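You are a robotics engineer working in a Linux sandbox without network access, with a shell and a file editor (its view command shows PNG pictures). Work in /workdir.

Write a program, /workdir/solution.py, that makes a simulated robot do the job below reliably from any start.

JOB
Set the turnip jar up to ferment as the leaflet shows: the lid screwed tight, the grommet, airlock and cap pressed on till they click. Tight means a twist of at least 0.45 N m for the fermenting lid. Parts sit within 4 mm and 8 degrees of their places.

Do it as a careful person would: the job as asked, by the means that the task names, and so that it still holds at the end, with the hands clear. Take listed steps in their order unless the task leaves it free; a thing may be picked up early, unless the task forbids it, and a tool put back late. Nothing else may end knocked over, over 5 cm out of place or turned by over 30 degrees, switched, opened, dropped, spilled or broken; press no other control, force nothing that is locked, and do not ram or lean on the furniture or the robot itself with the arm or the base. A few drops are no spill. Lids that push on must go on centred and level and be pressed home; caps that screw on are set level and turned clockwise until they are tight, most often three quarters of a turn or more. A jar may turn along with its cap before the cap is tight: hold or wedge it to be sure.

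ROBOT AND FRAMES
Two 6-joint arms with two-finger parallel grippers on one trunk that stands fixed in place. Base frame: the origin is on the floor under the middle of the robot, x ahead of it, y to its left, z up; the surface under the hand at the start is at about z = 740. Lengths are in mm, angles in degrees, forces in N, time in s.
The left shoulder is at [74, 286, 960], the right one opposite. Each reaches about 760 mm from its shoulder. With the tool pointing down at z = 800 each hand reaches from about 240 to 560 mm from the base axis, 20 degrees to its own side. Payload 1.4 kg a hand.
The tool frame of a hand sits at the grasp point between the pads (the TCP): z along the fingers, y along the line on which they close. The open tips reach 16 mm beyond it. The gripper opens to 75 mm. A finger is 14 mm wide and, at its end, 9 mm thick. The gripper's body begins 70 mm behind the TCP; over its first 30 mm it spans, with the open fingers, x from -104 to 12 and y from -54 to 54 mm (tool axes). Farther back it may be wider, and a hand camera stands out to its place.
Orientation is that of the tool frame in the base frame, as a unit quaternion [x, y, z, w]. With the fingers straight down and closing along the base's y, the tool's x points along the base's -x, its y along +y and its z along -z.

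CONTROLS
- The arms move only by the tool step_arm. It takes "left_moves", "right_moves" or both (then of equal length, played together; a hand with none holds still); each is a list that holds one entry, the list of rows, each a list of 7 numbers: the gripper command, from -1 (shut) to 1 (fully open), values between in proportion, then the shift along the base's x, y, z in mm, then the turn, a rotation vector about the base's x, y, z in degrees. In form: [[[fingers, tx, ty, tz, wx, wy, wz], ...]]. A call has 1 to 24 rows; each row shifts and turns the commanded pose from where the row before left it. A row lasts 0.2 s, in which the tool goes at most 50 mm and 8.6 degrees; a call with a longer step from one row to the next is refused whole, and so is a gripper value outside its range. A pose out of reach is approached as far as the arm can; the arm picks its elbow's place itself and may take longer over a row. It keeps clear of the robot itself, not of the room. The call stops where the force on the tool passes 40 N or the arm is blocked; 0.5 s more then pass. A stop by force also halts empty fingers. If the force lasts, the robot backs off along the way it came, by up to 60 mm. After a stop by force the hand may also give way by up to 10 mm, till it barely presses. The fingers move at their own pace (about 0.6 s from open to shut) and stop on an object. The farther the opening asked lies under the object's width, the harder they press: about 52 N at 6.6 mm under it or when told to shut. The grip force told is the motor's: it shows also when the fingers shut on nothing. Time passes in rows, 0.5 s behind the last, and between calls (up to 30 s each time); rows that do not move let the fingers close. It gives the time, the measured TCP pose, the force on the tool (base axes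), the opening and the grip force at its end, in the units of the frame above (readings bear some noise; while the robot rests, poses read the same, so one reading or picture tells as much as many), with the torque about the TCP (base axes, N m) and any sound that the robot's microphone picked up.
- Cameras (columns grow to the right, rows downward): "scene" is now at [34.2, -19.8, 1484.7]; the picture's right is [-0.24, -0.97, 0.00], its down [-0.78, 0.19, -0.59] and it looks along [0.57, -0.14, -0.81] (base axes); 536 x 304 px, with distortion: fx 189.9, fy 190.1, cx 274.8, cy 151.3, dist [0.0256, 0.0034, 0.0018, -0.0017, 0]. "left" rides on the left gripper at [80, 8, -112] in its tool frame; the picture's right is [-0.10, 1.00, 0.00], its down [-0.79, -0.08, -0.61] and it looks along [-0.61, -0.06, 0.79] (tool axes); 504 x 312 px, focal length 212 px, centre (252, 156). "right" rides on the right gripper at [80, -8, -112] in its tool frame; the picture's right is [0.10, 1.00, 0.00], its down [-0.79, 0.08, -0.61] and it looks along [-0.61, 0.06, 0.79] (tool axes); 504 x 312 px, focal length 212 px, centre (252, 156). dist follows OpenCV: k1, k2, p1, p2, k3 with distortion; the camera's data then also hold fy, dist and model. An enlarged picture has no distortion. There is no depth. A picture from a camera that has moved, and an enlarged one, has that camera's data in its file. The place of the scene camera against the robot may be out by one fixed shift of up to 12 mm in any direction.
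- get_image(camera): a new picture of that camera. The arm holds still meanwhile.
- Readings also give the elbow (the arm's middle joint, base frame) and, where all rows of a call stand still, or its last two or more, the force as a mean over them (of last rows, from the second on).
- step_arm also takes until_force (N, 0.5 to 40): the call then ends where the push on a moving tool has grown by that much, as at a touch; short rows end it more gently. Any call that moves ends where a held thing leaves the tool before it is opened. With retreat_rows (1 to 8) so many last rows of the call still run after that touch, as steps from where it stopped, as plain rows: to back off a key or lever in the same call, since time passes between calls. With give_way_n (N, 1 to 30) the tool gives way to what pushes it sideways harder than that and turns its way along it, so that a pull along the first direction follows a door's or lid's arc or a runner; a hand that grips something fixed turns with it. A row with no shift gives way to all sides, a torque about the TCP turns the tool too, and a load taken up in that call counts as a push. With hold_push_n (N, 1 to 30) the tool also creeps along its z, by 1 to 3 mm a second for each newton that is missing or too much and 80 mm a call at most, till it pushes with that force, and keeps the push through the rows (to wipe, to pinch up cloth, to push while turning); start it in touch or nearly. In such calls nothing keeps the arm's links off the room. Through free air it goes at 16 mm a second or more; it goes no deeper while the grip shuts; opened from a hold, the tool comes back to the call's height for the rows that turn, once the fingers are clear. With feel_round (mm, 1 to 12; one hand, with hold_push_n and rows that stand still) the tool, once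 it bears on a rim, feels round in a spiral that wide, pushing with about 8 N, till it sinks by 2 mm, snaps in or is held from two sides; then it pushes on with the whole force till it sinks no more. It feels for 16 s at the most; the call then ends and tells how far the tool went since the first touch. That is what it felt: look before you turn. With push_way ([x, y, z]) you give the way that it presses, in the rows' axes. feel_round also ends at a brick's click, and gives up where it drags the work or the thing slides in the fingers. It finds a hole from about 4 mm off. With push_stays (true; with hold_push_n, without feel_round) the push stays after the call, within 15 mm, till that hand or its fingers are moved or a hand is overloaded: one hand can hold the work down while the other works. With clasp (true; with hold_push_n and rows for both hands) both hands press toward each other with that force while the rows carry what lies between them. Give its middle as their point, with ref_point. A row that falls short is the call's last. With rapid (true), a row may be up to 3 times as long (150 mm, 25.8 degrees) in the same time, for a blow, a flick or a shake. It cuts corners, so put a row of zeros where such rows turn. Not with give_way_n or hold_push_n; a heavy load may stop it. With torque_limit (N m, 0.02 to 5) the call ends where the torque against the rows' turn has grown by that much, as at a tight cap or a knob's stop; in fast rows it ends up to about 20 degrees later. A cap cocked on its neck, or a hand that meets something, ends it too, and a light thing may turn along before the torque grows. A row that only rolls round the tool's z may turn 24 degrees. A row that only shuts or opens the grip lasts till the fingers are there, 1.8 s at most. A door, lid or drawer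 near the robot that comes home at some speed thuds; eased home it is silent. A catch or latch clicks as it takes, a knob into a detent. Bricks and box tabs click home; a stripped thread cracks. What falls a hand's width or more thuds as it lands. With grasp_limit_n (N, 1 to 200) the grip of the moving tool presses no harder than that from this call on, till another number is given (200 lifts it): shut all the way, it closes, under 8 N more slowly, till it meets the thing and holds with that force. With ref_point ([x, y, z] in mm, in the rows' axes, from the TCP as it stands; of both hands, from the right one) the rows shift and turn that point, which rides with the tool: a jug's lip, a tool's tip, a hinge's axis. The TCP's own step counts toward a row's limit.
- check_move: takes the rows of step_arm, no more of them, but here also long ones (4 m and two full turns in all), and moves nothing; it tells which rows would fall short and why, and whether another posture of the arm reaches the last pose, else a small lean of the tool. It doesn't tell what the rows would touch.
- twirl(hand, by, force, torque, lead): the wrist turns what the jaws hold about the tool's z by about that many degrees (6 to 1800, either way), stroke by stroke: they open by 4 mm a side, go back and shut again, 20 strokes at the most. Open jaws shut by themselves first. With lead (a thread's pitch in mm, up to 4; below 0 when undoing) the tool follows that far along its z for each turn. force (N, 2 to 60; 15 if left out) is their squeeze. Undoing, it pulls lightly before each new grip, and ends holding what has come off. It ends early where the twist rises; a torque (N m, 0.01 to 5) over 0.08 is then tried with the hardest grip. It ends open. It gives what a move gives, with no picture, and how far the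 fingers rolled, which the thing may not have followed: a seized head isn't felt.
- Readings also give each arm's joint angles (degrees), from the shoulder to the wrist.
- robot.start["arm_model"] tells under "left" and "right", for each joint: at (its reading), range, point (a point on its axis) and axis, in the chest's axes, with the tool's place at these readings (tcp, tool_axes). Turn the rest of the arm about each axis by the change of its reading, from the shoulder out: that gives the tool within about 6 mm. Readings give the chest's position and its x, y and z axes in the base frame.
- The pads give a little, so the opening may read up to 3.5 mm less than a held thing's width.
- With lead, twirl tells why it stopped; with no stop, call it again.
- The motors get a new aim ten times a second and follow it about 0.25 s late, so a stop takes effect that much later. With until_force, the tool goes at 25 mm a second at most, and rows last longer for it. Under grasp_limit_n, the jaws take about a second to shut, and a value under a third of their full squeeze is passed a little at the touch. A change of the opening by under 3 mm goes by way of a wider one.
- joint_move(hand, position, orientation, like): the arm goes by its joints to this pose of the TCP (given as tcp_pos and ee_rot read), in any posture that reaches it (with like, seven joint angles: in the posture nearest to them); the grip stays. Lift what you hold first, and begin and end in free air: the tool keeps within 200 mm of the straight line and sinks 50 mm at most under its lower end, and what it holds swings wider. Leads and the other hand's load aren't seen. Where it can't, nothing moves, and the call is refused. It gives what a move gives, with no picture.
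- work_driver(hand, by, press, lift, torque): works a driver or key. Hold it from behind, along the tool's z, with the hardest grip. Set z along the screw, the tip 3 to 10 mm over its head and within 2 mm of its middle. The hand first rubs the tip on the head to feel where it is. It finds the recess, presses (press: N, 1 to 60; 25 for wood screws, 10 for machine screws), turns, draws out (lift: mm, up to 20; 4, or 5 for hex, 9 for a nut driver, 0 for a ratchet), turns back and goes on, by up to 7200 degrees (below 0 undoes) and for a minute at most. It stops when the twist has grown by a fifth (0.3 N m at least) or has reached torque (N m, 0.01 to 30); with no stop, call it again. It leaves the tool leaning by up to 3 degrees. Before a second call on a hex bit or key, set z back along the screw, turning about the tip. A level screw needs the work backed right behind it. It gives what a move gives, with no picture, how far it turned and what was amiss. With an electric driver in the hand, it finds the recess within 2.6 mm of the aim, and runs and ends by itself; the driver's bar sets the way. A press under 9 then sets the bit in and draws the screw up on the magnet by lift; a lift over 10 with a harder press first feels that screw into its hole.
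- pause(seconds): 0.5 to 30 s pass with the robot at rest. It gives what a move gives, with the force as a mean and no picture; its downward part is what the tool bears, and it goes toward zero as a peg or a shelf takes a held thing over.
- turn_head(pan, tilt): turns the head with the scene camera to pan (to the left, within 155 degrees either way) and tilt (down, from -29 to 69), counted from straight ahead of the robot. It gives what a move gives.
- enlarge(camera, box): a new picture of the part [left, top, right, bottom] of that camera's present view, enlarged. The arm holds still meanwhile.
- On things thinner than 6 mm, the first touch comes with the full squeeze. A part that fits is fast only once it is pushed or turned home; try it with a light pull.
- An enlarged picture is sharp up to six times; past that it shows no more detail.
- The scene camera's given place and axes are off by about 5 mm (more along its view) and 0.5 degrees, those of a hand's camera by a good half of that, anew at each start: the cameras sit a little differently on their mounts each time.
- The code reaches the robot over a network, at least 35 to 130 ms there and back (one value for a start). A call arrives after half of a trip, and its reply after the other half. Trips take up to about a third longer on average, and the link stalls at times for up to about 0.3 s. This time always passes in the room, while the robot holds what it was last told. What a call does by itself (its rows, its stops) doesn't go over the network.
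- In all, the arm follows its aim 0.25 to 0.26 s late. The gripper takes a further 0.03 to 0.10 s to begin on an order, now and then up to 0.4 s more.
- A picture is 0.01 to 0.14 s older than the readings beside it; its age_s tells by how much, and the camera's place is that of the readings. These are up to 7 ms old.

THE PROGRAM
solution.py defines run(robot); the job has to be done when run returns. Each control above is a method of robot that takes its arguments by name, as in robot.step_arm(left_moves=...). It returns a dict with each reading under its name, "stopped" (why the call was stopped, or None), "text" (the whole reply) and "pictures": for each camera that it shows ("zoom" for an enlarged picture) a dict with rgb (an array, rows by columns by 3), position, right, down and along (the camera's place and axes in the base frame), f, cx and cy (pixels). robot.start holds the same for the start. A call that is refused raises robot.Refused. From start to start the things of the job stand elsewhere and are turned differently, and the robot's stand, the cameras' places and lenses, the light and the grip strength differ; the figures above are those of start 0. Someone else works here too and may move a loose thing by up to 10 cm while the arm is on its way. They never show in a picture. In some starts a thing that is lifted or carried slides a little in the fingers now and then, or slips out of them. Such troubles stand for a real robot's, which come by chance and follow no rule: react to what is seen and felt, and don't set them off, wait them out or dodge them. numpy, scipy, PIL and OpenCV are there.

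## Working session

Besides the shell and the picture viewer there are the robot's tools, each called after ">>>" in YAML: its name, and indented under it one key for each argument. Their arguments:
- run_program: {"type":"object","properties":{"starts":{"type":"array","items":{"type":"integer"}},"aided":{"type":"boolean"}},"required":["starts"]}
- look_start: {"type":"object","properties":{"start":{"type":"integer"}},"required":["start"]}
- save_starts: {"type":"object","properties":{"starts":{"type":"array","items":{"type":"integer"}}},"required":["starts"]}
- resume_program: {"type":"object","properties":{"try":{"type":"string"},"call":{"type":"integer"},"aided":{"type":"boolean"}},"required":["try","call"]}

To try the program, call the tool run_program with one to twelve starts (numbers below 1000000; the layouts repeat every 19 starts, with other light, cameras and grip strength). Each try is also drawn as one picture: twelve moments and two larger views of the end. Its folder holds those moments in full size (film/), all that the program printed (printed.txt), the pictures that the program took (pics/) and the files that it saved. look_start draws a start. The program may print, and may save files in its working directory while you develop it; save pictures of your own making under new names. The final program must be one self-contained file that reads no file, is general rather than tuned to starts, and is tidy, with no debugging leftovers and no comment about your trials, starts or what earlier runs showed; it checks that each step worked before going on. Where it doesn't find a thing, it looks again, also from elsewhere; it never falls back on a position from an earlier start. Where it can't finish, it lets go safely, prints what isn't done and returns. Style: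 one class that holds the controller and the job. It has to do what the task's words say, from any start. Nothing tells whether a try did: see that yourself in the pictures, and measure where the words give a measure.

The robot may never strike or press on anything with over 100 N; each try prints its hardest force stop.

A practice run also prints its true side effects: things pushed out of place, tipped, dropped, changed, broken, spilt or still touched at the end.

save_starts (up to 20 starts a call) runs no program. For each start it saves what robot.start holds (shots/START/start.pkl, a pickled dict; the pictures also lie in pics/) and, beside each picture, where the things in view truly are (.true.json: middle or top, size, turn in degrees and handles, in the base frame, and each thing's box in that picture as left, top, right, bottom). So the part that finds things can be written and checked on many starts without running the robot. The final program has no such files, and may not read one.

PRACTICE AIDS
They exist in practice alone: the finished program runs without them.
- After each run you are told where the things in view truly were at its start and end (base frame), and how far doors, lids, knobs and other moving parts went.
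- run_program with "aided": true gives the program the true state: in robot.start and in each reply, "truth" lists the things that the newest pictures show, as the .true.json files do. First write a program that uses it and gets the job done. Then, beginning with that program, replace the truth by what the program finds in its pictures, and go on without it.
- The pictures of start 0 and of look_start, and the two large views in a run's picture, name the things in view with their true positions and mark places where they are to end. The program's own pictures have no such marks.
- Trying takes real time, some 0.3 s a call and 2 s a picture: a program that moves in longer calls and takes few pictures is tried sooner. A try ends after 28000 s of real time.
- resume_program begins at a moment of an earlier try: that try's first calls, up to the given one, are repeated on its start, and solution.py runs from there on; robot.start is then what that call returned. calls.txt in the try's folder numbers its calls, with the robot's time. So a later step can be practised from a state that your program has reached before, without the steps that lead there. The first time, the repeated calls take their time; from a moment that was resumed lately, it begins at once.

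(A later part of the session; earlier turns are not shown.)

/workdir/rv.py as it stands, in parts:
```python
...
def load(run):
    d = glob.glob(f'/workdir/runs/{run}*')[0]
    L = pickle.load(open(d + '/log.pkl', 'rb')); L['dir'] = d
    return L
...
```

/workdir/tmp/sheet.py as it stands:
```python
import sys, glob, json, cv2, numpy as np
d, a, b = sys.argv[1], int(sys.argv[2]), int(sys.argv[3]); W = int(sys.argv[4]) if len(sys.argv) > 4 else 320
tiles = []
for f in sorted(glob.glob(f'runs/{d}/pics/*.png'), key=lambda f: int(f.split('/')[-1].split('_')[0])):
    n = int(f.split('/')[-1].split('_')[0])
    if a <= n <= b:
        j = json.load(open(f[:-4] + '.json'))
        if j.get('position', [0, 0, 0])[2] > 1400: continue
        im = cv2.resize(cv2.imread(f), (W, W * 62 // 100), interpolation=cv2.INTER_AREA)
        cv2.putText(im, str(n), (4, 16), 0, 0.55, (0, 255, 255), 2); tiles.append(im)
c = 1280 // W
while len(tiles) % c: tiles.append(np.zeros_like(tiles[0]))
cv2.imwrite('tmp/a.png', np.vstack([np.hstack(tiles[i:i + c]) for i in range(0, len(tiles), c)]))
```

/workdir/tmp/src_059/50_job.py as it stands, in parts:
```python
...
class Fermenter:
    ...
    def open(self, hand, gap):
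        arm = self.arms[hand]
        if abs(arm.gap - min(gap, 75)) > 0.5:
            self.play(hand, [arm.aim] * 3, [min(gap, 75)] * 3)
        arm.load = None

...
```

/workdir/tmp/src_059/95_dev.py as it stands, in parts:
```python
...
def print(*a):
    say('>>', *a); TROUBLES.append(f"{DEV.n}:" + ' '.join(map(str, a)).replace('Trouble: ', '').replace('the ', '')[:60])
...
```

View /workdir/tmp/b.png

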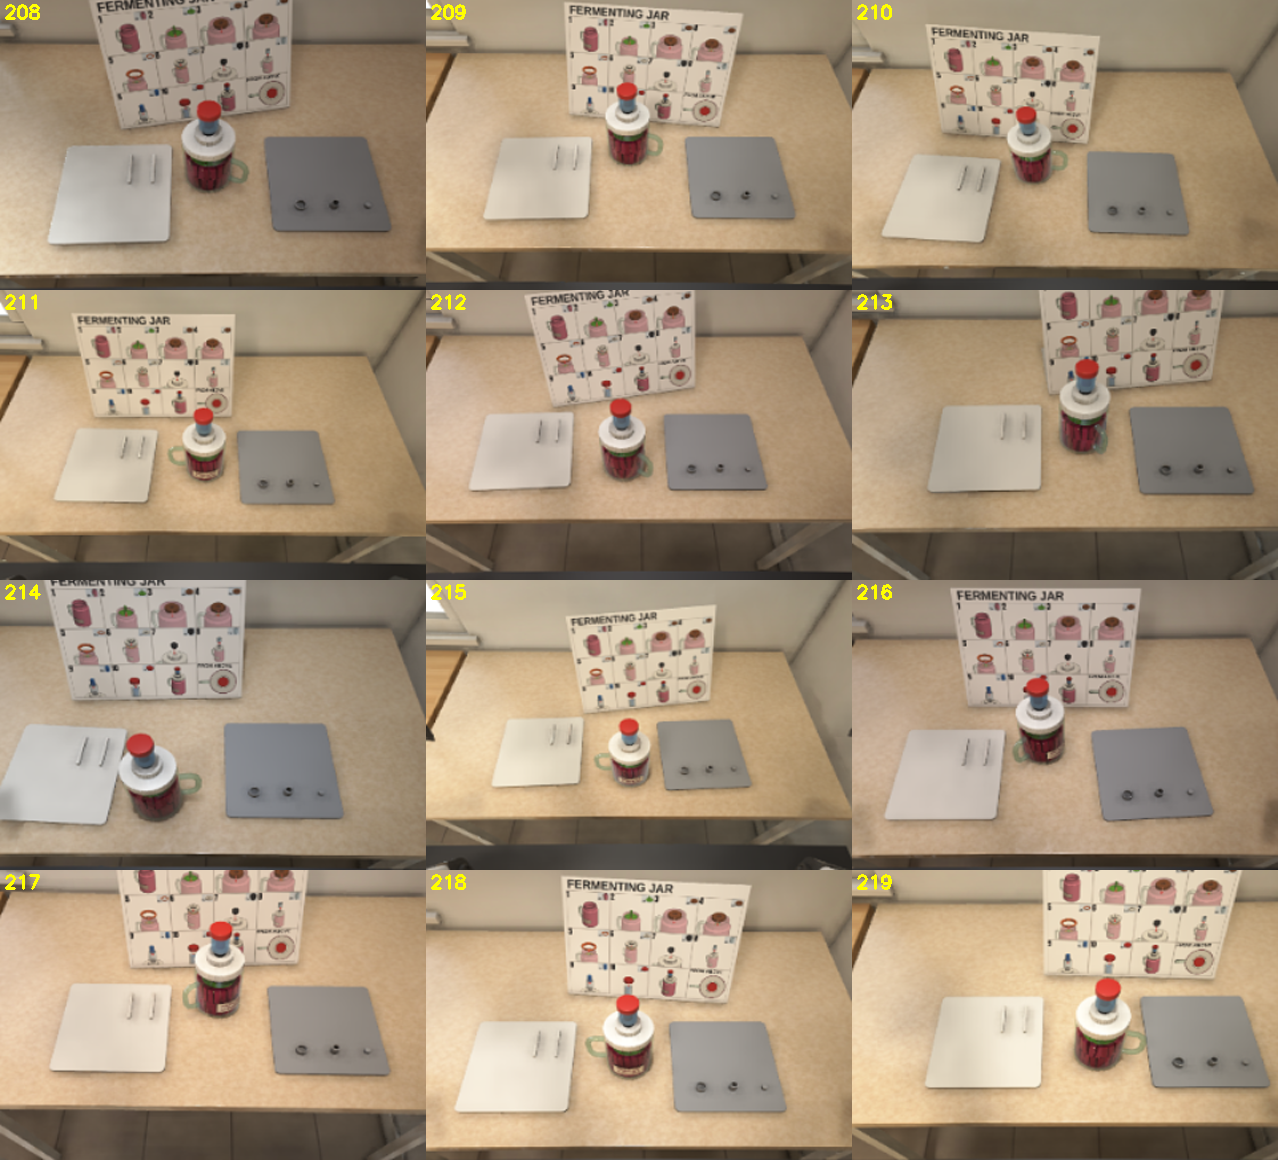

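View /workdir/tmp/a.png

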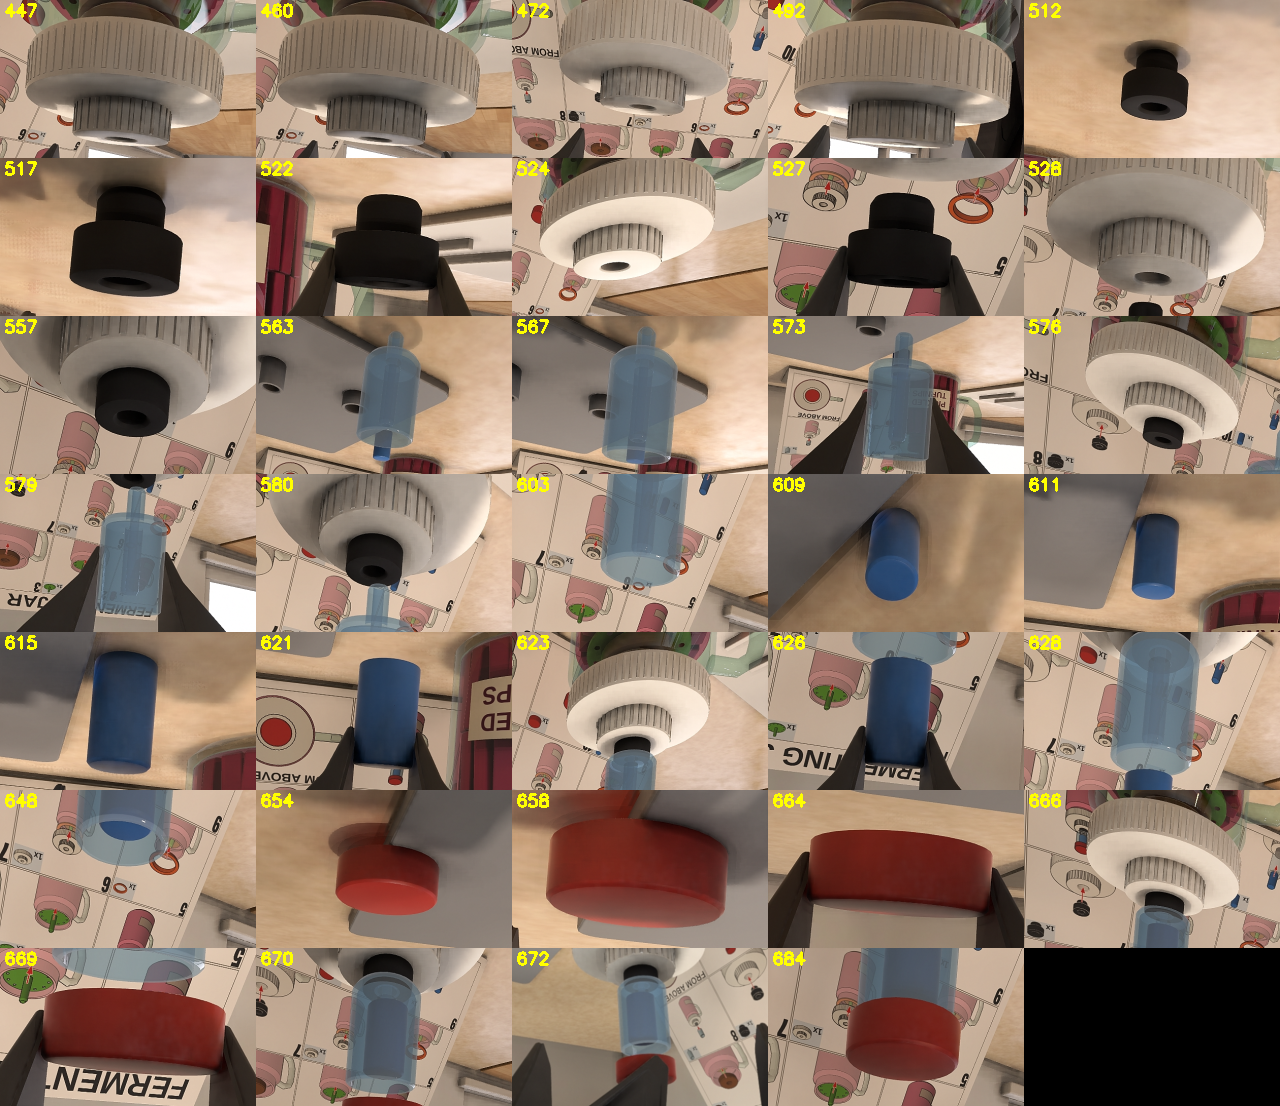

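```bash
cd /workdir && for d in runs/04[3-9]* runs/05[0-6]*; do grep -B1 -E "slide [0-9.]+ (cap|bell) " $d/dev.txt 2>/dev/null | grep -v "^--" | paste - - | sed -E "s#^#${d:5} #; s/ +/ /g; s/from \[[^]]*\] //; s/\[[0-9]+\]//g" | cut -c1-190; done | grep " cap " | tail -48; grep -h -E "HEARD.*pop" runs/04[3-9]*/dev.txt runs/05[0-6]*/dev.txt | head; grep -n "63[0-9] \|62[0-9] " runs/059_start217/calls.txt | tail -18 | tr '\n' ';'
```

```text
047_start63  X trial 13 0 0	 slide 16.9 cap [ 2.9 3. 16.6] [-3.6, -3.5, 2.5] true [ 0. 1. 49.]
047_start63  slide 101.0 cap [4.9 3.8 8.7] [-1.5, -1.7, 1.5] true [ 3. 5. 42.]	 slide 6.7 cap [5. 4.2 8.7] [-2.7, -2.4, 0.3] true [ 3. 5. 42.]
047_start63  slide 101.5 cap [7.5 5.5 8.9] [-0.7, -0.8, 2.6] true [ 5. 7. 42.]	 slide 6.9 cap [7.6 6.2 8.9] [-3.1, -1.9, 1.6] true [ 6. 7. 42.]
047_start63  slide 101.5 cap [10.6 7.9 9.1] [-2.6, -1.1, 2.4] true [ 9. 8. 42.]	 slide 7.0 cap [10.9 8. 9. ] [-2.7, -2.1, 1.7] true [ 8. 8. 42.]
047_start63  slide 16.4 cap [0.8 0.6 6.7] [-2.0, -1.1, 1.0] true [-1. 0. 40.]	 slide 101.0 cap [-0.2 -0.7 2.5] [-3.5, -3.3, -1.4] true [-1. -1. 34.]
047_start63  X release trials	 slide 16.7 cap [0.8 0.2 7.9] [-4.9, -2.0, -0.2] true [-1. 0. 40.]
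047_start63  load sc0.89/0.67 n1 gap 41.5 [0.4 0.9 5.4] phi26 [ 402.6 7.1 1003.3] T2.4 err[ 0.6 -7.9 1.3] T2 y-24	 slide 15.7 cap [-0.1 -0.2 8.6] [0.8, 0.7, 3.0] true [-3. -1. 41.]
047_start63  X real	 slide 17.3 cap [0.1 0.1 6.9] [-2.1, 2.2, 1.5] true [-1. 0. 40.]
047_start63  slide 101.0 cap [-0.3 -1.6 2. ] [-1.8, 1.8, -0.1] true [ 0. 0. 35.]	
048_start63  slide 4.4 cap [-1.4 -0.5 17.9] [-2.2, -1.2, -0.7] true [-3. -1. 51.]	 slide 6.4 cap [-0.8 -0.7 15.3] [-0.2, -0.4, 1.6] true [-3. -1. 48.]
048_start63  refit cup sc0.77/0.84 [403.5 7.5 940.1] T0.9 err[-0.5 -7.5 0.1] T0 y-43 	 slide 7.3 cap [-2.3 1.7 17.8] [-1.7, -2.5, -1.4] true [-3. 1. 50.]
048_start63  slide 6.3 cap [-2.4 2.2 12.2] [-0.7, -0.8, 1.0] true [-3. 1. 44.]	
049_start63  slide 14.2 cap [ 0.1 -0.9 7.3] [-2.0, -1.7, 0.2] true [-1. -1. 40.]	 slide 5.3 cap [ 0.4 -1. 5.7] [-1.7, -0.8, 1.6] true [ 0. -1. 38.]
049_start63  across ['sc0.88/0.67', 'sc0.74/0.92'] miss [-1. -0.8 -0. ] rel [ 2.1 1.1 23.4] true [ 2. 1. 55.]	 slide 8.2 cap [-2.1 -1.6 10.5] [-2.1, -1.1, -0.2] true [-2. -2. 43.]
049_start63  HEARD pop [-2.9, -1.6, 1.7]	 slide 8.5 cap [-0.8 -0.8 7.8] [-2.9, -1.6, 1.7] true [-2. -1. 40.]
050_start63  creep 14 to [-0.2 0.4 1.3] lowest -3.3	 slide 10.0 cap [-1.7 0.2 13.2] [1.1, 0.5, -0.2] true [-1. 0. 45.]
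050_start63  creep 3 to [0.2 0.4 0.4] lowest 0.4	 slide 10.0 cap [-0.2 0.2 7.7] [-0.1, -0.5, 3.2] true [-1. 1. 41.]
050_start63  creep 4 to [-0.4 -0.3 0.6] lowest 0.6	 slide 10.0 cap [-0.4 -0.5 0.2] [-2.2, 2.9, 1.5] true [ 0. 0. 34.]
051_start63  creep 7 to [-0.1 0.4 -1.6] lowest -1.6	 slide 10.0 cap [-0.2 0.2 7.5] [-1.6, -1.0, 1.3] true [-1. 1. 40.]
051_start63  creep 5 to [0.1 0.3 1.4] lowest 1.4	 slide 10.0 cap [-0.1 0.3 6.9] [-1.9, -2.3, 0.4] true [ 0. 0. 40.]
051_start63  creep 16 to [ 0.6 0.5 -0.6] lowest -0.6	 slide 10.0 cap [-0.5 -0.3 6.8] [-3.9, -3.4, 0.6] true [-1. 0. 40.]
051_start63  creep 11 to [ 0.6 0.1 -0.8] lowest -0.8	 slide 10.0 cap [-0.1 0.1 6.5] [-3.1, -1.9, 2.5] true [ 0. 0. 40.]
051_start63  creep 17 to [ 0.7 0.5 -3. ] lowest -3.0	 slide 10.0 cap [-0.5 0. 4.1] [-1.1, -0.4, 0.5] true [ 0. 0. 37.]
051_start63  creep 8 to [-0.2 -0.4 -4.4] lowest -4.4	 slide 10.0 cap [0.3 0.3 2. ] [-1.2, -1.3, 0.3] true [ 0. -1. 35.]
051_start63  creep 8 to [ 0.6 0.1 -1.4] lowest -1.4	 slide 10.0 cap [0. 0.2 7.8] [-0.9, -0.3, 2.2] true [-1. 1. 40.]
051_start63  creep 9 to [ 0.1 -0. -3.5] lowest -3.5	 slide 10.0 cap [ 0.6 -0.9 6. ] [-3.0, -3.8, -0.3] true [ 0. 0. 39.]
051_start63  creep 6 to [-0.2 0.1 -0.9] lowest -0.9	 slide 10.0 cap [-0.1 0.1 0.6] [-3.2, 1.6, 0.0] true [ 0. -1. 34.]
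052_start76  creep 9 to [-0.1 -0.5 -4.9] lowest -5.0	 slide 10.0 cap [-0.3 -0.8 6.8] [-1.8, -1.2, 1.4] true [-1. 0. 39.]
052_start84  creep 8 to [ 0.3 -0.1 1.3] lowest -3.0	 slide 10.0 cap [ 0.5 -0.4 8.1] [-7.1, -3.3, 0.5] true [ 0. 0. 40.]
052_start94  creep 6 to [-0.1 0.5 -0.5] lowest -0.5	 slide 10.0 cap [0.1 0.2 7. ] [-3.7, -1.5, -0.2] true [-1. 0. 39.]
053_start63  creep 6 to [ 0.2 -0.2 1. ] lowest 1.0	 slide 8.5 cap [-0. -0.2 9.6] [-3.3, -3.1, 1.2] true [-1. 0. 42.]
053_start63  creep 7 to [-0. -0.2 -0.3] lowest -0.3	 slide 8.5 cap [-0.3 -1.2 11.7] [-3.8, -2.7, 1.8] true [ 0. -1. 42.]
053_start63  creep 5 to [-0.2 0.4 -0.9] lowest -0.9	 slide 8.5 cap [-0.4 0.6 11.3] [-3.7, -2.5, 2.8] true [-1. 1. 43.]
053_start63  creep 4 to [ 0. -0. 1.1] lowest 1.1	 slide 8.5 cap [ 0.7 -1.1 11.4] [-1.5, -1.9, 0.8] true [ 0. 0. 43.]
053_start63  creep 5 to [-0.3 0.5 0.6] lowest 0.6	 slide 8.5 cap [-0.4 0.5 11.2] [-3.2, -2.7, 1.4] true [-1. 1. 43.]
053_start63  creep 19 to [ 0.9 0.2 -0.4] lowest -0.4	 slide 8.5 cap [ 1. 0.8 11.8] [-2.3, -1.8, 2.4] true [ 1. 1. 43.]
053_start63  creep 11 to [ 0.5 0.3 -1.4] lowest -1.4	 slide 8.5 cap [0.3 0.3 7.2] [-2.1, -2.4, 0.7] true [ 0. 1. 41.]
054_start63  creep 7 to [ 0.1 -0.1 -4.1] lowest -4.1	 slide 8.5 cap [-0.1 -0.5 7.2] [-2.3, -1.5, 1.7] true [-1. 1. 40.]
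054_start63  creep 6 to [ 0.4 0. -1.9] lowest -1.9	 slide 8.5 cap [-0.3 -0.4 6.5] [-2.4, -1.9, 0.4] true [ 0. -2. 40.]
054_start63  creep 5 to [-0.2 0.1 1.4] lowest 1.4	 slide 8.5 cap [-0.6 -0.2 8.1] [-2.7, -1.3, 1.0] true [-2. 1. 43.]
054_start63  creep 5 to [0. 0.1 0.2] lowest 0.2	 slide 8.5 cap [ 0.6 -0.8 5.8] [-2.4, -2.4, 0.9] true [ 0. -1. 40.]
054_start63  creep 4 to [-0. 0.2 -0.1] lowest -0.1	 slide 8.5 cap [-0. -0.2 6.2] [-1.0, -1.2, 0.4] true [-1. 1. 40.]
054_start63  creep 6 to [-0.3 -0.1 1.4] lowest 1.4	 slide 8.5 cap [ 0.2 -0.1 9. ] [-2.9, -2.5, -1.8] true [ 0. 0. 43.]
055_start95  creep 8 to [ 0.4 -0.1 -1.5] lowest -1.5	 slide 8.5 cap [ 1.2 -0.9 6.4] [-3.9, -2.9, 0.9] true [ 0. 0. 39.]
056_start103  creep 8 to [-0.2 -0.4 -4.5] lowest -4.5	 slide 8.5 cap [0.8 0.6 1. ] [-4.9, -3.9, 0.1] true [ 0. 1. 34.]
056_start104  creep 5 to [0. 0.4 0.5] lowest 0.5	 slide 8.5 cap [0. 0.2 7.8] [-2.1, -1.1, 1.4] true [-1. 1. 41.]
056_start109  creep 13 to [ 0.7 0.3 -6.3] lowest -6.3	 slide 8.5 cap [-0.2 0.2 4.9] [2.4, 1.2, 3.2] true [-1. 0. 38.]
056_start99  creep 7 to [-0. -0.2 -0.1] lowest -0.1	 slide 8.5 cap [ 0.3 -0.4 8.2] [-6.7, -3.5, -1.0] true [-1. 2. 41.]
[522] HEARD pop [-2.0, -1.3, 1.4]
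[459] HEARD snap, pop [3.2, 2.5, 5.7]
[715] HEARD pop [1.9, 0.6, 0.5]
[582] HEARD pop [5.7, 3.1, 1.1]
[511] HEARD pop [-2.1, -2.0, 0.1]
[457] HEARD pop [-1.1, -1.6, 2.1]
[475] HEARD pop [-4.3, -4.2, 3.0]
[469] HEARD pop [-2.9, -1.6, 1.7]
[523] HEARD pop [1.4, 0.2, 0.6]
[661] HEARD pop [-0.5, 0.7, -1.0]
620:620 1242.9 s step_arm;621:621 1244.1 s step_arm;622:622 1245.3 s step_arm;623:623 1246.5 s step_arm;624:624 1247.7 s step_arm;625:625 1250.1 s step_arm;626:626 1251.3 s step_arm;627:627 1252.7 s step_arm;628:628 1255.5 s step_arm;629:629 1255.7 s enlarge;630:630 1257.3 s step_arm;631:631 1258.5 s step_arm;632:632 1260.2 s step_arm;633:633 1264.0 s step_arm;634:634 1268.2 s step_arm;635:635 1272.0 s step_arm;636:636 1276.6 s step_arm;637:637 1278.0 s step_arm;
```

```bash
cd /workdir && for s in 209 213; do ls runs/059_start$s/pics | grep -c png; done; python - <<'E'
import cv2, numpy as np, glob, json
def tiles(d, a, b):
    out = []
    for f in sorted(glob.glob(f'runs/{d}/pics/*.png')):
        n = int(f.split('/')[-1][:3]); j = json.load(open(f[:-4] + '.json'))
        if a <= n <= b: out.append((n, j['position'][2] > 1400))
    return out
for d in ('059_start209', '059_start213'):
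    t = tiles(d, 0, 999); runs = []; 
    for n, sc in t:
        if sc and runs and runs[-1][1] == n - 1: runs[-1][1] = n
        elif sc: runs.append([n, n])
    print(d, [r for r in runs if r[1] - r[0] >= 7])
E
```

```text
165
224
059_start209 [[5, 13], [58, 67], [161, 168], [444, 451]]
059_start213 [[5, 13], [159, 166], [186, 193], [496, 503], [520, 527], [567, 574]]
```

```bash
cd /workdir && python tmp/sheet.py 059_start209 128 200 213 && cp tmp/a.png tmp/b.png && python tmp/sheet.py 059_start213 135 225 213 && python - <<'E'
import cv2, numpy as np
cv2.imwrite('tmp/a.png', np.vstack([cv2.imread('tmp/b.png'), np.zeros((12, 1278, 3), np.uint8), cv2.imread('tmp/a.png')]))
E
sed -n 135,150p runs/059_start209/calls.txt | tr '\n' ';'; echo; sed -n 132,175p runs/059_start213/calls.txt | tr '\n' ';'
```

```text
135 262.0 s enlarge;136 262.1 s enlarge;137 262.2 s enlarge;138 262.4 s enlarge;139 262.5 s enlarge;140 262.6 s enlarge;141 262.7 s enlarge;142 262.9 s enlarge;143 272.9 s step_arm;144 273.1 s enlarge;145 276.6 s step_arm;146 278.8 s step_arm;147 282.3 s step_arm;148 282.4 s enlarge;149 286.6 s step_arm;150 289.3 s step_arm;
132 257.3 s enlarge;133 257.4 s enlarge;134 257.6 s enlarge;135 257.8 s enlarge;136 257.9 s enlarge;137 258.1 s enlarge;138 258.2 s enlarge;139 269.7 s step_arm;140 269.9 s enlarge;141 273.7 s step_arm;142 275.6 s step_arm;143 279.0 s step_arm;144 279.1 s enlarge;145 283.0 s step_arm;146 285.9 s step_arm;147 289.1 s step_arm;148 291.0 s step_arm;149 293.8 s step_arm;150 295.0 s step_arm;151 296.5 s step_arm;152 299.2 s step_arm;153 303.9 s step_arm;154 305.5 s step_arm;155 305.7 s enlarge;156 305.8 s enlarge;157 306.0 s enlarge;158 306.1 s enlarge;159 306.3 s enlarge;160 306.5 s enlarge;161 306.7 s enlarge;162 306.8 s enlarge;163 318.3 s step_arm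;164 318.4 s enlarge;165 322.1 s step_arm;166 324.0 s step_arm;167 327.5 s step_arm;168 327.6 s enlarge;169 331.5 s step_arm;170 334.5 s step_arm;171 336.4 s step_arm;172 338.9 s step_arm;173 339.1 s enlarge;174 344.4 s step_arm;175 344.6 s enlarge;
```

View /workdir/tmp/a.png

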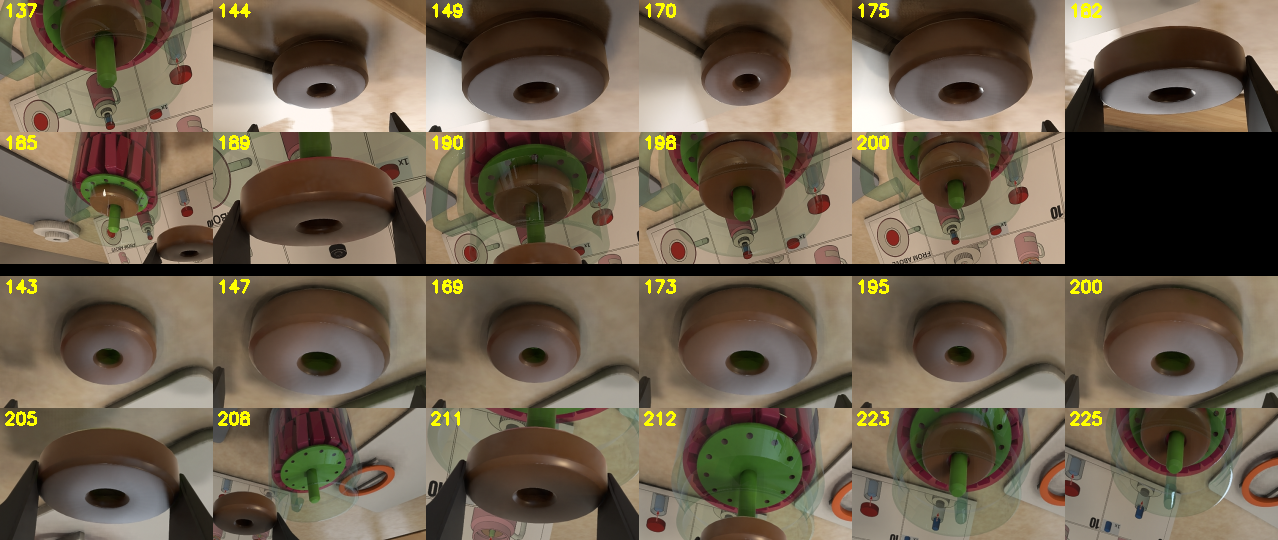

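```bash
cd /workdir && for f in $(grep -l "HEARD.*pop" runs/0[2-5]*/dev.txt); do echo "== $f"; grep -E "HEARD.*(pop|snap|click)|press_home|--- step [5-8]|^\[[0-9]+\] X" $f | sed -E 's/ cpu[0-9]+//; s/ [0-9]+s$//' | awk '/pop/{p=1} {a[NR]=$0; if(p&&!s){s=NR}} END{for(i=(s>2?s-2:1);i<=NR&&i<s+9;i++)print a[i]}' | cut -c1-150; done 2>/dev/null | head -150
```

```text
== runs/023_start6/dev.txt
[372] HEARD snap
[376] --- step 6 cup
[409] HEARD snap, pop
[413] --- step 7 bell
[450] --- step 8 cap
[498] --- step 8 cap
[528] --- step 8 cap
[547] --- step 8 cap
[566] --- step 8 cap
[585] --- step 8 cap
[604] --- step 8 cap
== runs/024_start11/dev.txt
[462] press_home True [ 0.5 -0.4 -0.2] clicks 1 [('gro', 914.0, 0)]
[465] --- step 6 cup
[492] HEARD snap, pop [0.4, -0.3, 2.8]
[501] press_home True [-0.3 -0.5  0. ] clicks 1 [('gro', 914.0, 1), ('cup', 940.0, 1)]
[504] --- step 7 bell
[536] --- step 8 cap
[570] HEARD snap [3.5, 2.3, 13.2]
[573] HEARD pop [0.1, 0.2, 18.1]
[574] HEARD snap [0.6, 0.2, 4.2]
[575] press_home True [-0.4  0.1  3.5] clicks 2 [('gro', 914.0, 0), ('cup', 940.0, 1), ('cap', 972.0, 1)]
[591] HEARD pop [-0.1, 0.0, 15.9]
== runs/024_start13/dev.txt
[396] press_home True [ 0.4 -0.3 -0.4] clicks 1 [('gro', 914.0, 0)]
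[399] --- step 6 cup
[425] HEARD snap, pop [2.3, 1.3, 0.8]
[434] press_home True [-0.7 -0.2 -0.1] clicks 1 [('gro', 914.0, 1), ('cup', 940.0, 1)]
[437] --- step 7 bell
[471] --- step 8 cap
[493] --- step 8 cap
[515] --- step 8 cap
[555] HEARD snap [-0.5, 0.7, 11.8]
[556] HEARD pop [3.5, -1.9, 15.9]
[558] HEARD snap [0.6, -0.7, 3.2]
== runs/024_start6/dev.txt
[335] press_home True [-0.6  1.4  0.3] clicks 1 [('gro', 914.0, 0)]
[338] --- step 6 cup
[366] HEARD snap, pop [0.5, 0.8, 6.7]
[373] press_home True [ 0.1 -0.6  0.2] clicks 1 [('gro', 914.0, 1), ('cup', 940.0, 1)]
[376] --- step 7 bell
[405] --- step 8 cap
[434] HEARD snap [2.1, 1.9, 14.1]
[435] HEARD pop, snap [0.3, 0.1, 14.7]
[436] HEARD pop [2.0, 1.7, 17.9]
[438] HEARD snap [4.6, 3.4, 3.5]
[438] press_home True [-0.4  0.2  2.9] clicks 2 [('gro', 914.0, 0), ('cup', 940.0, 1), ('cap', 972.0, 1)]
== runs/027_start6/dev.txt
[423] --- step 7 bell
[483] HEARD snap [-1.2, -1.0, -0.2]
[495] HEARD pop [0.6, 0.1, 12.0]
[496] HEARD pop [2.4, 0.9, 16.4]
[509] HEARD snap [0.5, 0.9, 7.8]
[528] HEARD pop [-2.3, -0.9, 12.2]
[532] HEARD snap [-0.5, -0.2, 19.7]
[533] HEARD pop [-1.0, 0.3, 20.4]
[543] HEARD snap [4.2, 3.0, 11.1]
[555] HEARD pop [0.4, 0.5, -3.2]
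== runs/031_start9/dev.txt
[449] press_home cup high12.8 clicks 2 [('gro', 914.0, 0), ('cup', 940.0, 0)]
[451] --- step 7 bell
[458] HEARD pop, pop [3.7, 0.8, 3.0]
[475] --- step 7 bell
[489] --- step 7 bell
[505] --- step 7 bell
[535] --- step 8 cap
[574] HEARD snap [-2.0, -2.5, -1.4]
== runs/036_start46/dev.txt
[559] --- step 7 bell
[590] --- step 8 cap
[614] HEARD pop [-2.2, -1.5, 0.2]
[619] HEARD snap [6.1, 3.7, 3.3]
[623] press_home cap high1.0 clicks 2 [('gro', 913.0, 0), ('cup', 940.0, 0), ('cap', 973.0, 0)]
== runs/040_start55/dev.txt
[527] X f8.0 30.073188185469746 -3.2913407611591707 [('gro', [448.0, -67.0, 919.0], 17), ('cup', [454.0, -62.0, 944.0], 17)] ('jar', 817.0, -122.0)
[528] X f8.5 37.018715164495056 -3.064177772475912 [('gro', [453.0, -64.0, 920.0], 19), ('cup', [459.0, -58.0, 945.0], 19)] ('jar', 817.0, -122.0)
[530] HEARD pop [-2.9, 2.2, -1.0]
[531] X vertical [('gro', [439.0, -75.0, 917.0], 11), ('cup', [443.0, -71.0, 944.0], 11)]
[542] HEARD snap [1.0, 0.0, 3.9]
[570] X pull [('gro', [439.0, -75.0, 915.0], 0), ('cup', [439.0, -75.0, 941.0], 0)]
[588] X end [('gro', [462.0, -99.0, 958.0], 9), ('cup', [459.0, -97.0, 984.0], 9)]
== runs/043_start37/dev.txt
[471] --- step 8 cap
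[494] --- step 8 cap
[522] HEARD pop [-2.0, -1.3, 1.4]
[530] HEARD snap [0.2, -0.9, 0.5]
[531] press_home cap high4.1 clicks 2 [('gro', 915.0, 0), ('cup', 941.0, 0), ('cap', 975.0, 0)]
== runs/045_start56/dev.txt
[424] press_home grommet high1.2 clicks 1 [('gro', 914.0, 0)]
[426] --- step 6 cup
[459] HEARD snap, pop [3.2, 2.5, 5.7]
[460] press_home cup high14.2 clicks 1 [('gro', 914.0, 0), ('cup', 940.0, 0)]
[462] --- step 7 bell
[493] --- step 8 cap
[515] X poke [4. 0. 0.]
[521] X poke [0. 4. 0.]
[527] X poke [-4.  0.  0.]
[531] X poke [-0. -4.  0.]
[536] X real
== runs/045_start65/dev.txt
[685] press_home cup high9.7 clicks 2 [('gro', 914.0, 0), ('cup', 940.0, 0)]
[687] --- step 7 bell
[715] HEARD pop [1.9, 0.6, 0.5]
[717] --- step 8 cap
[738] X poke [4. 0. 0.]
[744] X poke [0. 4. 0.]
[750] X poke [-4.  0.  0.]
[756] X poke [-0. -4.  0.]
[762] X real
[771] HEARD snap [-3.0, -0.5, -2.2]
[772] press_home cap high1.0 clicks 2 [('gro', 915.0, 0), ('cup', 941.0, 0), ('cap', 975.0, 0)]
== runs/046_start57/dev.txt
[477] --- step 8 cap
[548] --- step 8 cap
[582] HEARD pop [5.7, 3.1, 1.1]
[606] --- step 8 cap
[623] --- step 8 cap
[694] --- step 8 cap
[750] HEARD snap [-4.4, 2.5, -2.9]
[751] press_home cap high3.0 clicks 2 [('gro', 913.0, 0), ('cup', 940.0, 0), ('cap', 973.0, 0)]
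== runs/046_start60/dev.txt
[434] --- step 7 bell
[463] --- step 8 cap
[511] HEARD pop [-2.1, -2.0, 0.1]
[527] --- step 8 cap
[561] HEARD snap [2.2, 2.9, 13.6]
[562] press_home cap high2.0 clicks 2 [('gro', 913.0, 0), ('cup', 940.0, 0), ('cap', 972.0, 0)]
== runs/046_start63/dev.txt
[392] --- step 7 bell
[421] --- step 8 cap
[457] HEARD pop [-1.1, -1.6, 2.1]
[488] --- step 8 cap
[541] HEARD snap [-3.6, -2.5, 10.9]
[542] press_home cap high2.3 clicks 2 [('gro', 914.0, 0), ('cup', 940.0, 0), ('cap', 972.0, 0)]
== runs/047_start63/dev.txt
[468] X result True [('gro', 914.0, 0), ('cup', 940.0, 0), ('cap', 977.0, 2)]
[471] X trial 3 1.5 90
[475] HEARD pop [-4.3, -4.2, 3.0]
[504] X result False [('gro', 913.0, 0), ('cup', 940.0, 0), ('cap', 1000.0, 5)]
[504] X trial 4 1.5 270
[507] X result True [('gro', 915.0, 3), ('cup', 942.0, 3), ('cap', 976.0, 1)]
[510] X trial 5 0 0
[514] X result True [('gro', 915.0, 2), ('cup', 942.0, 2), ('cap', 975.0, 1)]
[517] X trial 6 2.5 45
[521] X result True [('gro', 915.0, 1), ('cup', 941.0, 1), ('cap', 975.0, 1)]
[524] X trial 7 2.5 225
== runs/049_start63/dev.txt
[456] X entered True [('gro', 914.0, 0), ('cup', 940.0, 0), ('cap', 974.0, 2)]
[458] X trial 1
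```

```bash
cd /workdir && grep -E "HEARD|\] X" runs/040_start55/dev.txt | cut -c1-190 | tail -32; grep -n "def experiment" -A60 runs/040_start55/solution.py | cut -c1-170 | tail -62; ls runs | grep -E "^0(3[7-9]|4[01])"
```

```text
[508] X lateral [('gro', [438.0, -76.0, 915.0], 0), ('cup', [438.0, -76.0, 941.0], 0)]
[512] X f0.5 0.1838379382391184 -0.8629256035314233 [('gro', [438.0, -76.0, 915.0], 0), ('cup', [438.0, -76.0, 941.0], 0)] ('jar', 815.0, -122.0)
[513] X f1.0 4.500075073978671 -0.10125581099838554 [('gro', [438.0, -76.0, 915.0], 2), ('cup', [439.0, -75.0, 942.0], 2)] ('jar', 815.0, -122.0)
[514] X f1.5 5.632885530628496 -0.7783701264622219 [('gro', [438.0, -76.0, 915.0], 3), ('cup', [439.0, -75.0, 942.0], 3)] ('jar', 815.0, -122.0)
[515] X f2.0 7.028190344433732 -1.428182730987136 [('gro', [438.0, -75.0, 915.0], 4), ('cup', [439.0, -74.0, 942.0], 4)] ('jar', 815.0, -122.0)
[516] X f2.5 7.665674385491556 -1.4414344522493086 [('gro', [438.0, -75.0, 915.0], 5), ('cup', [440.0, -74.0, 942.0], 5)] ('jar', 815.0, -122.0)
[517] X f3.0 8.555344054428613 -1.2353464480811744 [('gro', [438.0, -75.0, 915.0], 5), ('cup', [440.0, -74.0, 942.0], 5)] ('jar', 815.0, -122.0)
[518] X f3.5 9.535670719099528 -2.839665128045088 [('gro', [438.0, -75.0, 915.0], 6), ('cup', [440.0, -73.0, 942.0], 6)] ('jar', 815.0, -122.0)
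[519] X f4.0 10.160560281580604 -2.303434017861803 [('gro', [438.0, -75.0, 915.0], 7), ('cup', [441.0, -73.0, 942.0], 7)] ('jar', 815.0, -122.0)
[520] X f4.5 11.279071837092037 -3.0201757276078056 [('gro', [438.0, -75.0, 915.0], 8), ('cup', [441.0, -73.0, 942.0], 8)] ('jar', 815.0, -122.0)
[521] X f5.0 12.561922652918216 -2.8000377337629216 [('gro', [438.0, -75.0, 916.0], 9), ('cup', [442.0, -73.0, 942.0], 9)] ('jar', 815.0, -122.0)
[522] X f5.5 13.96557982938486 -3.5766835538916375 [('gro', [439.0, -75.0, 916.0], 10), ('cup', [442.0, -72.0, 942.0], 10)] ('jar', 815.0, -122.0)
[523] X f6.0 15.650122365462662 -3.081804144324025 [('gro', [439.0, -74.0, 916.0], 11), ('cup', [443.0, -71.0, 942.0], 11)] ('jar', 815.0, -122.0)
[524] X f6.5 17.352280894646437 -4.208869786568439 [('gro', [440.0, -74.0, 916.0], 12), ('cup', [444.0, -71.0, 942.0], 12)] ('jar', 815.0, -122.0)
[525] X f7.0 21.45985533322317 -4.273148547537093 [('gro', [443.0, -72.0, 917.0], 13), ('cup', [448.0, -68.0, 943.0], 14)] ('jar', 816.0, -122.0)
[526] X f7.5 26.60601926895041 -3.044827094294293 [('gro', [446.0, -69.0, 918.0], 15), ('cup', [451.0, -65.0, 944.0], 15)] ('jar', 816.0, -122.0)
[527] X f8.0 30.073188185469746 -3.2913407611591707 [('gro', [448.0, -67.0, 919.0], 17), ('cup', [454.0, -62.0, 944.0], 17)] ('jar', 817.0, -122.0)
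[528] X f8.5 37.018715164495056 -3.064177772475912 [('gro', [453.0, -64.0, 920.0], 19), ('cup', [459.0, -58.0, 945.0], 19)] ('jar', 817.0, -122.0)
[530] HEARD pop [-2.9, 2.2, -1.0]
[531] X vertical [('gro', [439.0, -75.0, 917.0], 11), ('cup', [443.0, -71.0, 944.0], 11)]
[542] HEARD snap [1.0, 0.0, 3.9]
[570] X pull [('gro', [439.0, -75.0, 915.0], 0), ('cup', [439.0, -75.0, 941.0], 0)]
[588] X end [('gro', [462.0, -99.0, 958.0], 9), ('cup', [459.0, -97.0, 984.0], 9)]
2427:def experiment(b):
2428-    cup = b.fitted[6]
2429-    hand, heading, tilt = b.easiest_grip(cup)
2430-    b.park(OTHER[hand]); axes = tool(heading, tilt)
2431-    top = cup.at + 34 * UP
2432-    b.travel(hand, b.solve(hand, top + 45 * UP, axes))
2433-    b.ease(hand, top + 35 * UP, axes); b.check_seat(hand, cup)
2434-    top = cup.at + 34 * UP
2435-    say('X lateral', cupz(b))
2436-    b.open(hand, 75)
2437-    y = axes[:, 1]
2438-    at = top - 6 * UP - axes @ PAD + (37.5 - 17.8) * y
2439-    b.ease(hand, at - 6 * y, axes); b.ease(hand, at - 1 * y, axes, 1.0)
2440-    posture = b.solve(hand, at, axes); clicks = b.clicks
2441-    for f in np.arange(0.5, 9, 0.5):
2442-        aim = posture + lean_on(hand, posture, b.cameras[hand].error, PAD - [0, 37, 0], f * y)
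2443-        b.play(hand, b.tremble(hand, np.array([aim]), 2, 0.8), bearing=True)
2444-        say('X f%.1f' % f, (b.tool(hand).at - at) @ y, np.array(b.now[hand + '_force']) @ y, cupz(b), yaws(b)[0])
2445-        if b.clicks < clicks: break
2446-    b.relax(hand); b.ease(hand, at - 6 * y, axes); b.shift(hand, 30 * UP, 0.3)
2447-    say('X vertical', cupz(b))
2448-    at = tips_on(b, hand, 'cup', cup, axes, 27, 2)
2449-    ramp_up(b, hand, at, axes, 24, stop=False)
2450-    say('X pull', cupz(b))
2451-    axes = b.take_hold(hand, cup, holds('cup')[0], heading, tilt)
2452-    pull(b, hand, axes, 14)
2453-    say('X end', cupz(b))
037_start46
038_start46
039_start55
040_start55
041_start55
```

```bash
cd /workdir && for r in 037_start46 038_start46 039_start55 041_start55; do echo "== $r"; grep -E "HEARD|\] X [a-z]{3,}" runs/$r/dev.txt | cut -c1-150 | tail -14; grep "def experiment" -A26 runs/$r/solution.py | cut -c1-150 | grep -v "^--" | tail -26 | head -22; done
```

```text
== 037_start46
def experiment(b):
    hand = b.fetch('gasket')
    axes = b.plan_onward(hand).axes_there
    at, axes = b.bring_over(hand, axes, 7.5)
    for tag, stages in VARIANTS.items():
        for e in ERRORS:
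            far = unit(axes @ b.arms[hand].load.at * [1, 1, 0])
            at = b.tool(hand).at + tr(b, 'jar')[0] + 73 * UP - tr(b, 'gasket')[0]
            a = at + e[0] * far + e[1] * np.cross(UP, far) + e[2] * UP
            try: say('X', tag, e, hook(b, hand, a, axes, stages, far), tr(b, 'jar')[0][:2])
            except RuntimeError as x: say('X', tag, e, x)
            b.relax(hand)
            b.ease(hand, at + 17 * UP, axes, 3.0, free=False)
            if tr(b, 'gasket')[1] > 2:
                b.check_load(hand); at, axes = b.holding(hand, b.seat('gasket'), axes); b.ease(hand, at + 17 * UP, axes, 3.0, free=False)
== 038_start46
def experiment(b):
    hand = b.fetch('gasket')
    axes = b.plan_onward(hand).axes_there
    at, axes = b.bring_over(hand, axes, 7.5)
    for tag, stages in VARIANTS.items():
        for e in ERRORS:
            far = unit((axes[:, 2] - axes[:, 0]) * [1, 1, 0])
            at = b.tool(hand).at + tr(b, 'jar')[0] + 73 * UP - tr(b, 'gasket')[0]
            a = at + e[0] * far + e[1] * np.cross(UP, far) + e[2] * UP
            try: say('X', tag, e, hook(b, hand, a, axes, stages, far), tr(b, 'jar')[0][:2])
            except RuntimeError as x: say('X', tag, e, x)
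            b.relax(hand)
            b.ease(hand, at + 17 * UP, axes, 3.0, free=False)
            if tr(b, 'gasket')[1] > 2:
                b.check_load(hand); at, axes = b.holding(hand, b.seat('gasket'), axes); b.ease(hand, at + 17 * UP, axes, 3.0, free=False)
== 039_start55
def experiment(b):
    hand = b.fetch('gasket')
    axes = b.plan_onward(hand).axes_there
    at, axes = b.bring_over(hand, axes, 7.5)
    for tag, stages in VARIANTS.items():
        for e in ERRORS:
            far = unit((axes[:, 2] - axes[:, 0] if tag[1] == 'h' else axes @ b.arms[hand].load.at) * [1, 1, 0])
            at = b.tool(hand).at + tr(b, 'jar')[0] + 73 * UP - tr(b, 'gasket')[0]
            a = at + e[0] * far + e[1] * np.cross(UP, far) + e[2] * UP
            try: say('X', tag, e, hook(b, hand, a, axes, stages, far), tr(b, 'jar')[0][:2])
            except RuntimeError as x: say('X', tag, e, x)
            b.relax(hand)
            b.ease(hand, at + 17 * UP, axes, 3.0, free=False)
            if tr(b, 'gasket')[1] > 2:
                b.check_load(hand); at, axes = b.holding(hand, b.seat('gasket'), axes); b.ease(hand, at + 17 * UP, axes, 3.0, free=False)
== 041_start55
[546] X shake 2 [([438.0, -76.0, 974.0], 0, 148.0)] [1.2 1.2 0.1] [0.5, -0.6, 2.0]
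[547] X shake 2 [([438.0, -76.0, 974.0], 0, 148.0)] [ 1.  -0.1  0.1] [1.8, -1.3, 2.5]
[548] X shake 2 [([439.0, -76.0, 974.0], 1, 148.0)] [ 0.8 -0.5  0.1] [0.3, 0.8, 2.6]
[549] X shake 1 [([438.0, -76.0, 974.0], 1, 148.0)] [ 2.3 -1.3  0.5] [1.9, -2.0, 2.1]
[550] X shake 1 [([438.0, -76.0, 974.0], 0, 148.0)] [ 0.9 -0.3  0.7] [2.2, -1.4, 1.8]
[551] X shake 1 [([438.0, -76.0, 975.0], 0, 148.0)] [ 0.8 -0.2  0.6] [0.7, -1.6, 2.0]
[552] X shake 0.5 [([438.0, -76.0, 975.0], 0, 148.0)] [-0.1  0.3  0.8] [-1.3, -0.6, -0.1]
[553] X shake 0.5 [([438.0, -76.0, 975.0], 0, 148.0)] [ 1.4 -1.4  0.8] [2.0, -3.0, 2.0]
[554] X shake 0 [([438.0, -76.0, 975.0], 0, 148.0)] [ 0.6 -1.4  1.1] [1.2, -1.0, 0.4]
[555] X shake 0 [([438.0, -76.0, 975.0], 0, 148.0)] [-0.4 -1.1  1.2] [1.9, -1.5, 1.3]
[556] X shake 5 [([438.0, -76.0, 973.0], 0, 148.0)] [-1.2 -0.1 -2. ] [2.2, -1.6, 6.0]
[557] X shake 5 [([438.0, -76.0, 973.0], 0, 148.0)] [-0.3 -0.7 -2.1] [1.9, -2.2, 4.6]
[558] X shake 8 [([438.0, -76.0, 973.0], 0, 148.0)] [-0.3  1.2 -3.3] [0.1, -0.6, 9.4]
[559] X shake 8 [([438.0, -76.0, 973.0], 0, 148.0)] [-0.7  1.3 -3.2] [0.7, -1.4, 7.8]
def experiment(b):
    hand, axes, high = set_on(b, 'cap')
    name = 'cap'
    at = b.seat(name).at + (7 + TIP) * UP - axes @ PAD
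    b.ease(hand, at + 8 * UP, axes, 2.5)
    b.open(hand, 16)
    posture = b.solve(hand, at, axes)
    b.ease(hand, at + 6 * UP, axes, 2.0, within=1.5)
    s = b.snaps
    say('X start', capat(b), b.tool(hand).at - at)
    for f in (1, 2, 3, 4, 3, 2):
        b.play(hand, b.pushing(hand, [posture] * 2, [f] * 2), bearing=True)
        say('X static', f, capat(b), b.tool(hand).at - at, b.now[hand + '_force'])
        if b.snaps > s: return
    for f in (3, 3, 3, 2, 2, 2, 1, 1, 1, 0.5, 0.5, 0, 0, 5, 5, 8, 8):
        b.play(hand, b.tremble(hand, b.pushing(hand, [posture] * 4, [f] * 4), 3, 1.3), bearing=True)
        say('X shake', f, capat(b), b.tool(hand).at - at, b.now[hand + '_force'])
        if b.snaps > s: return
```

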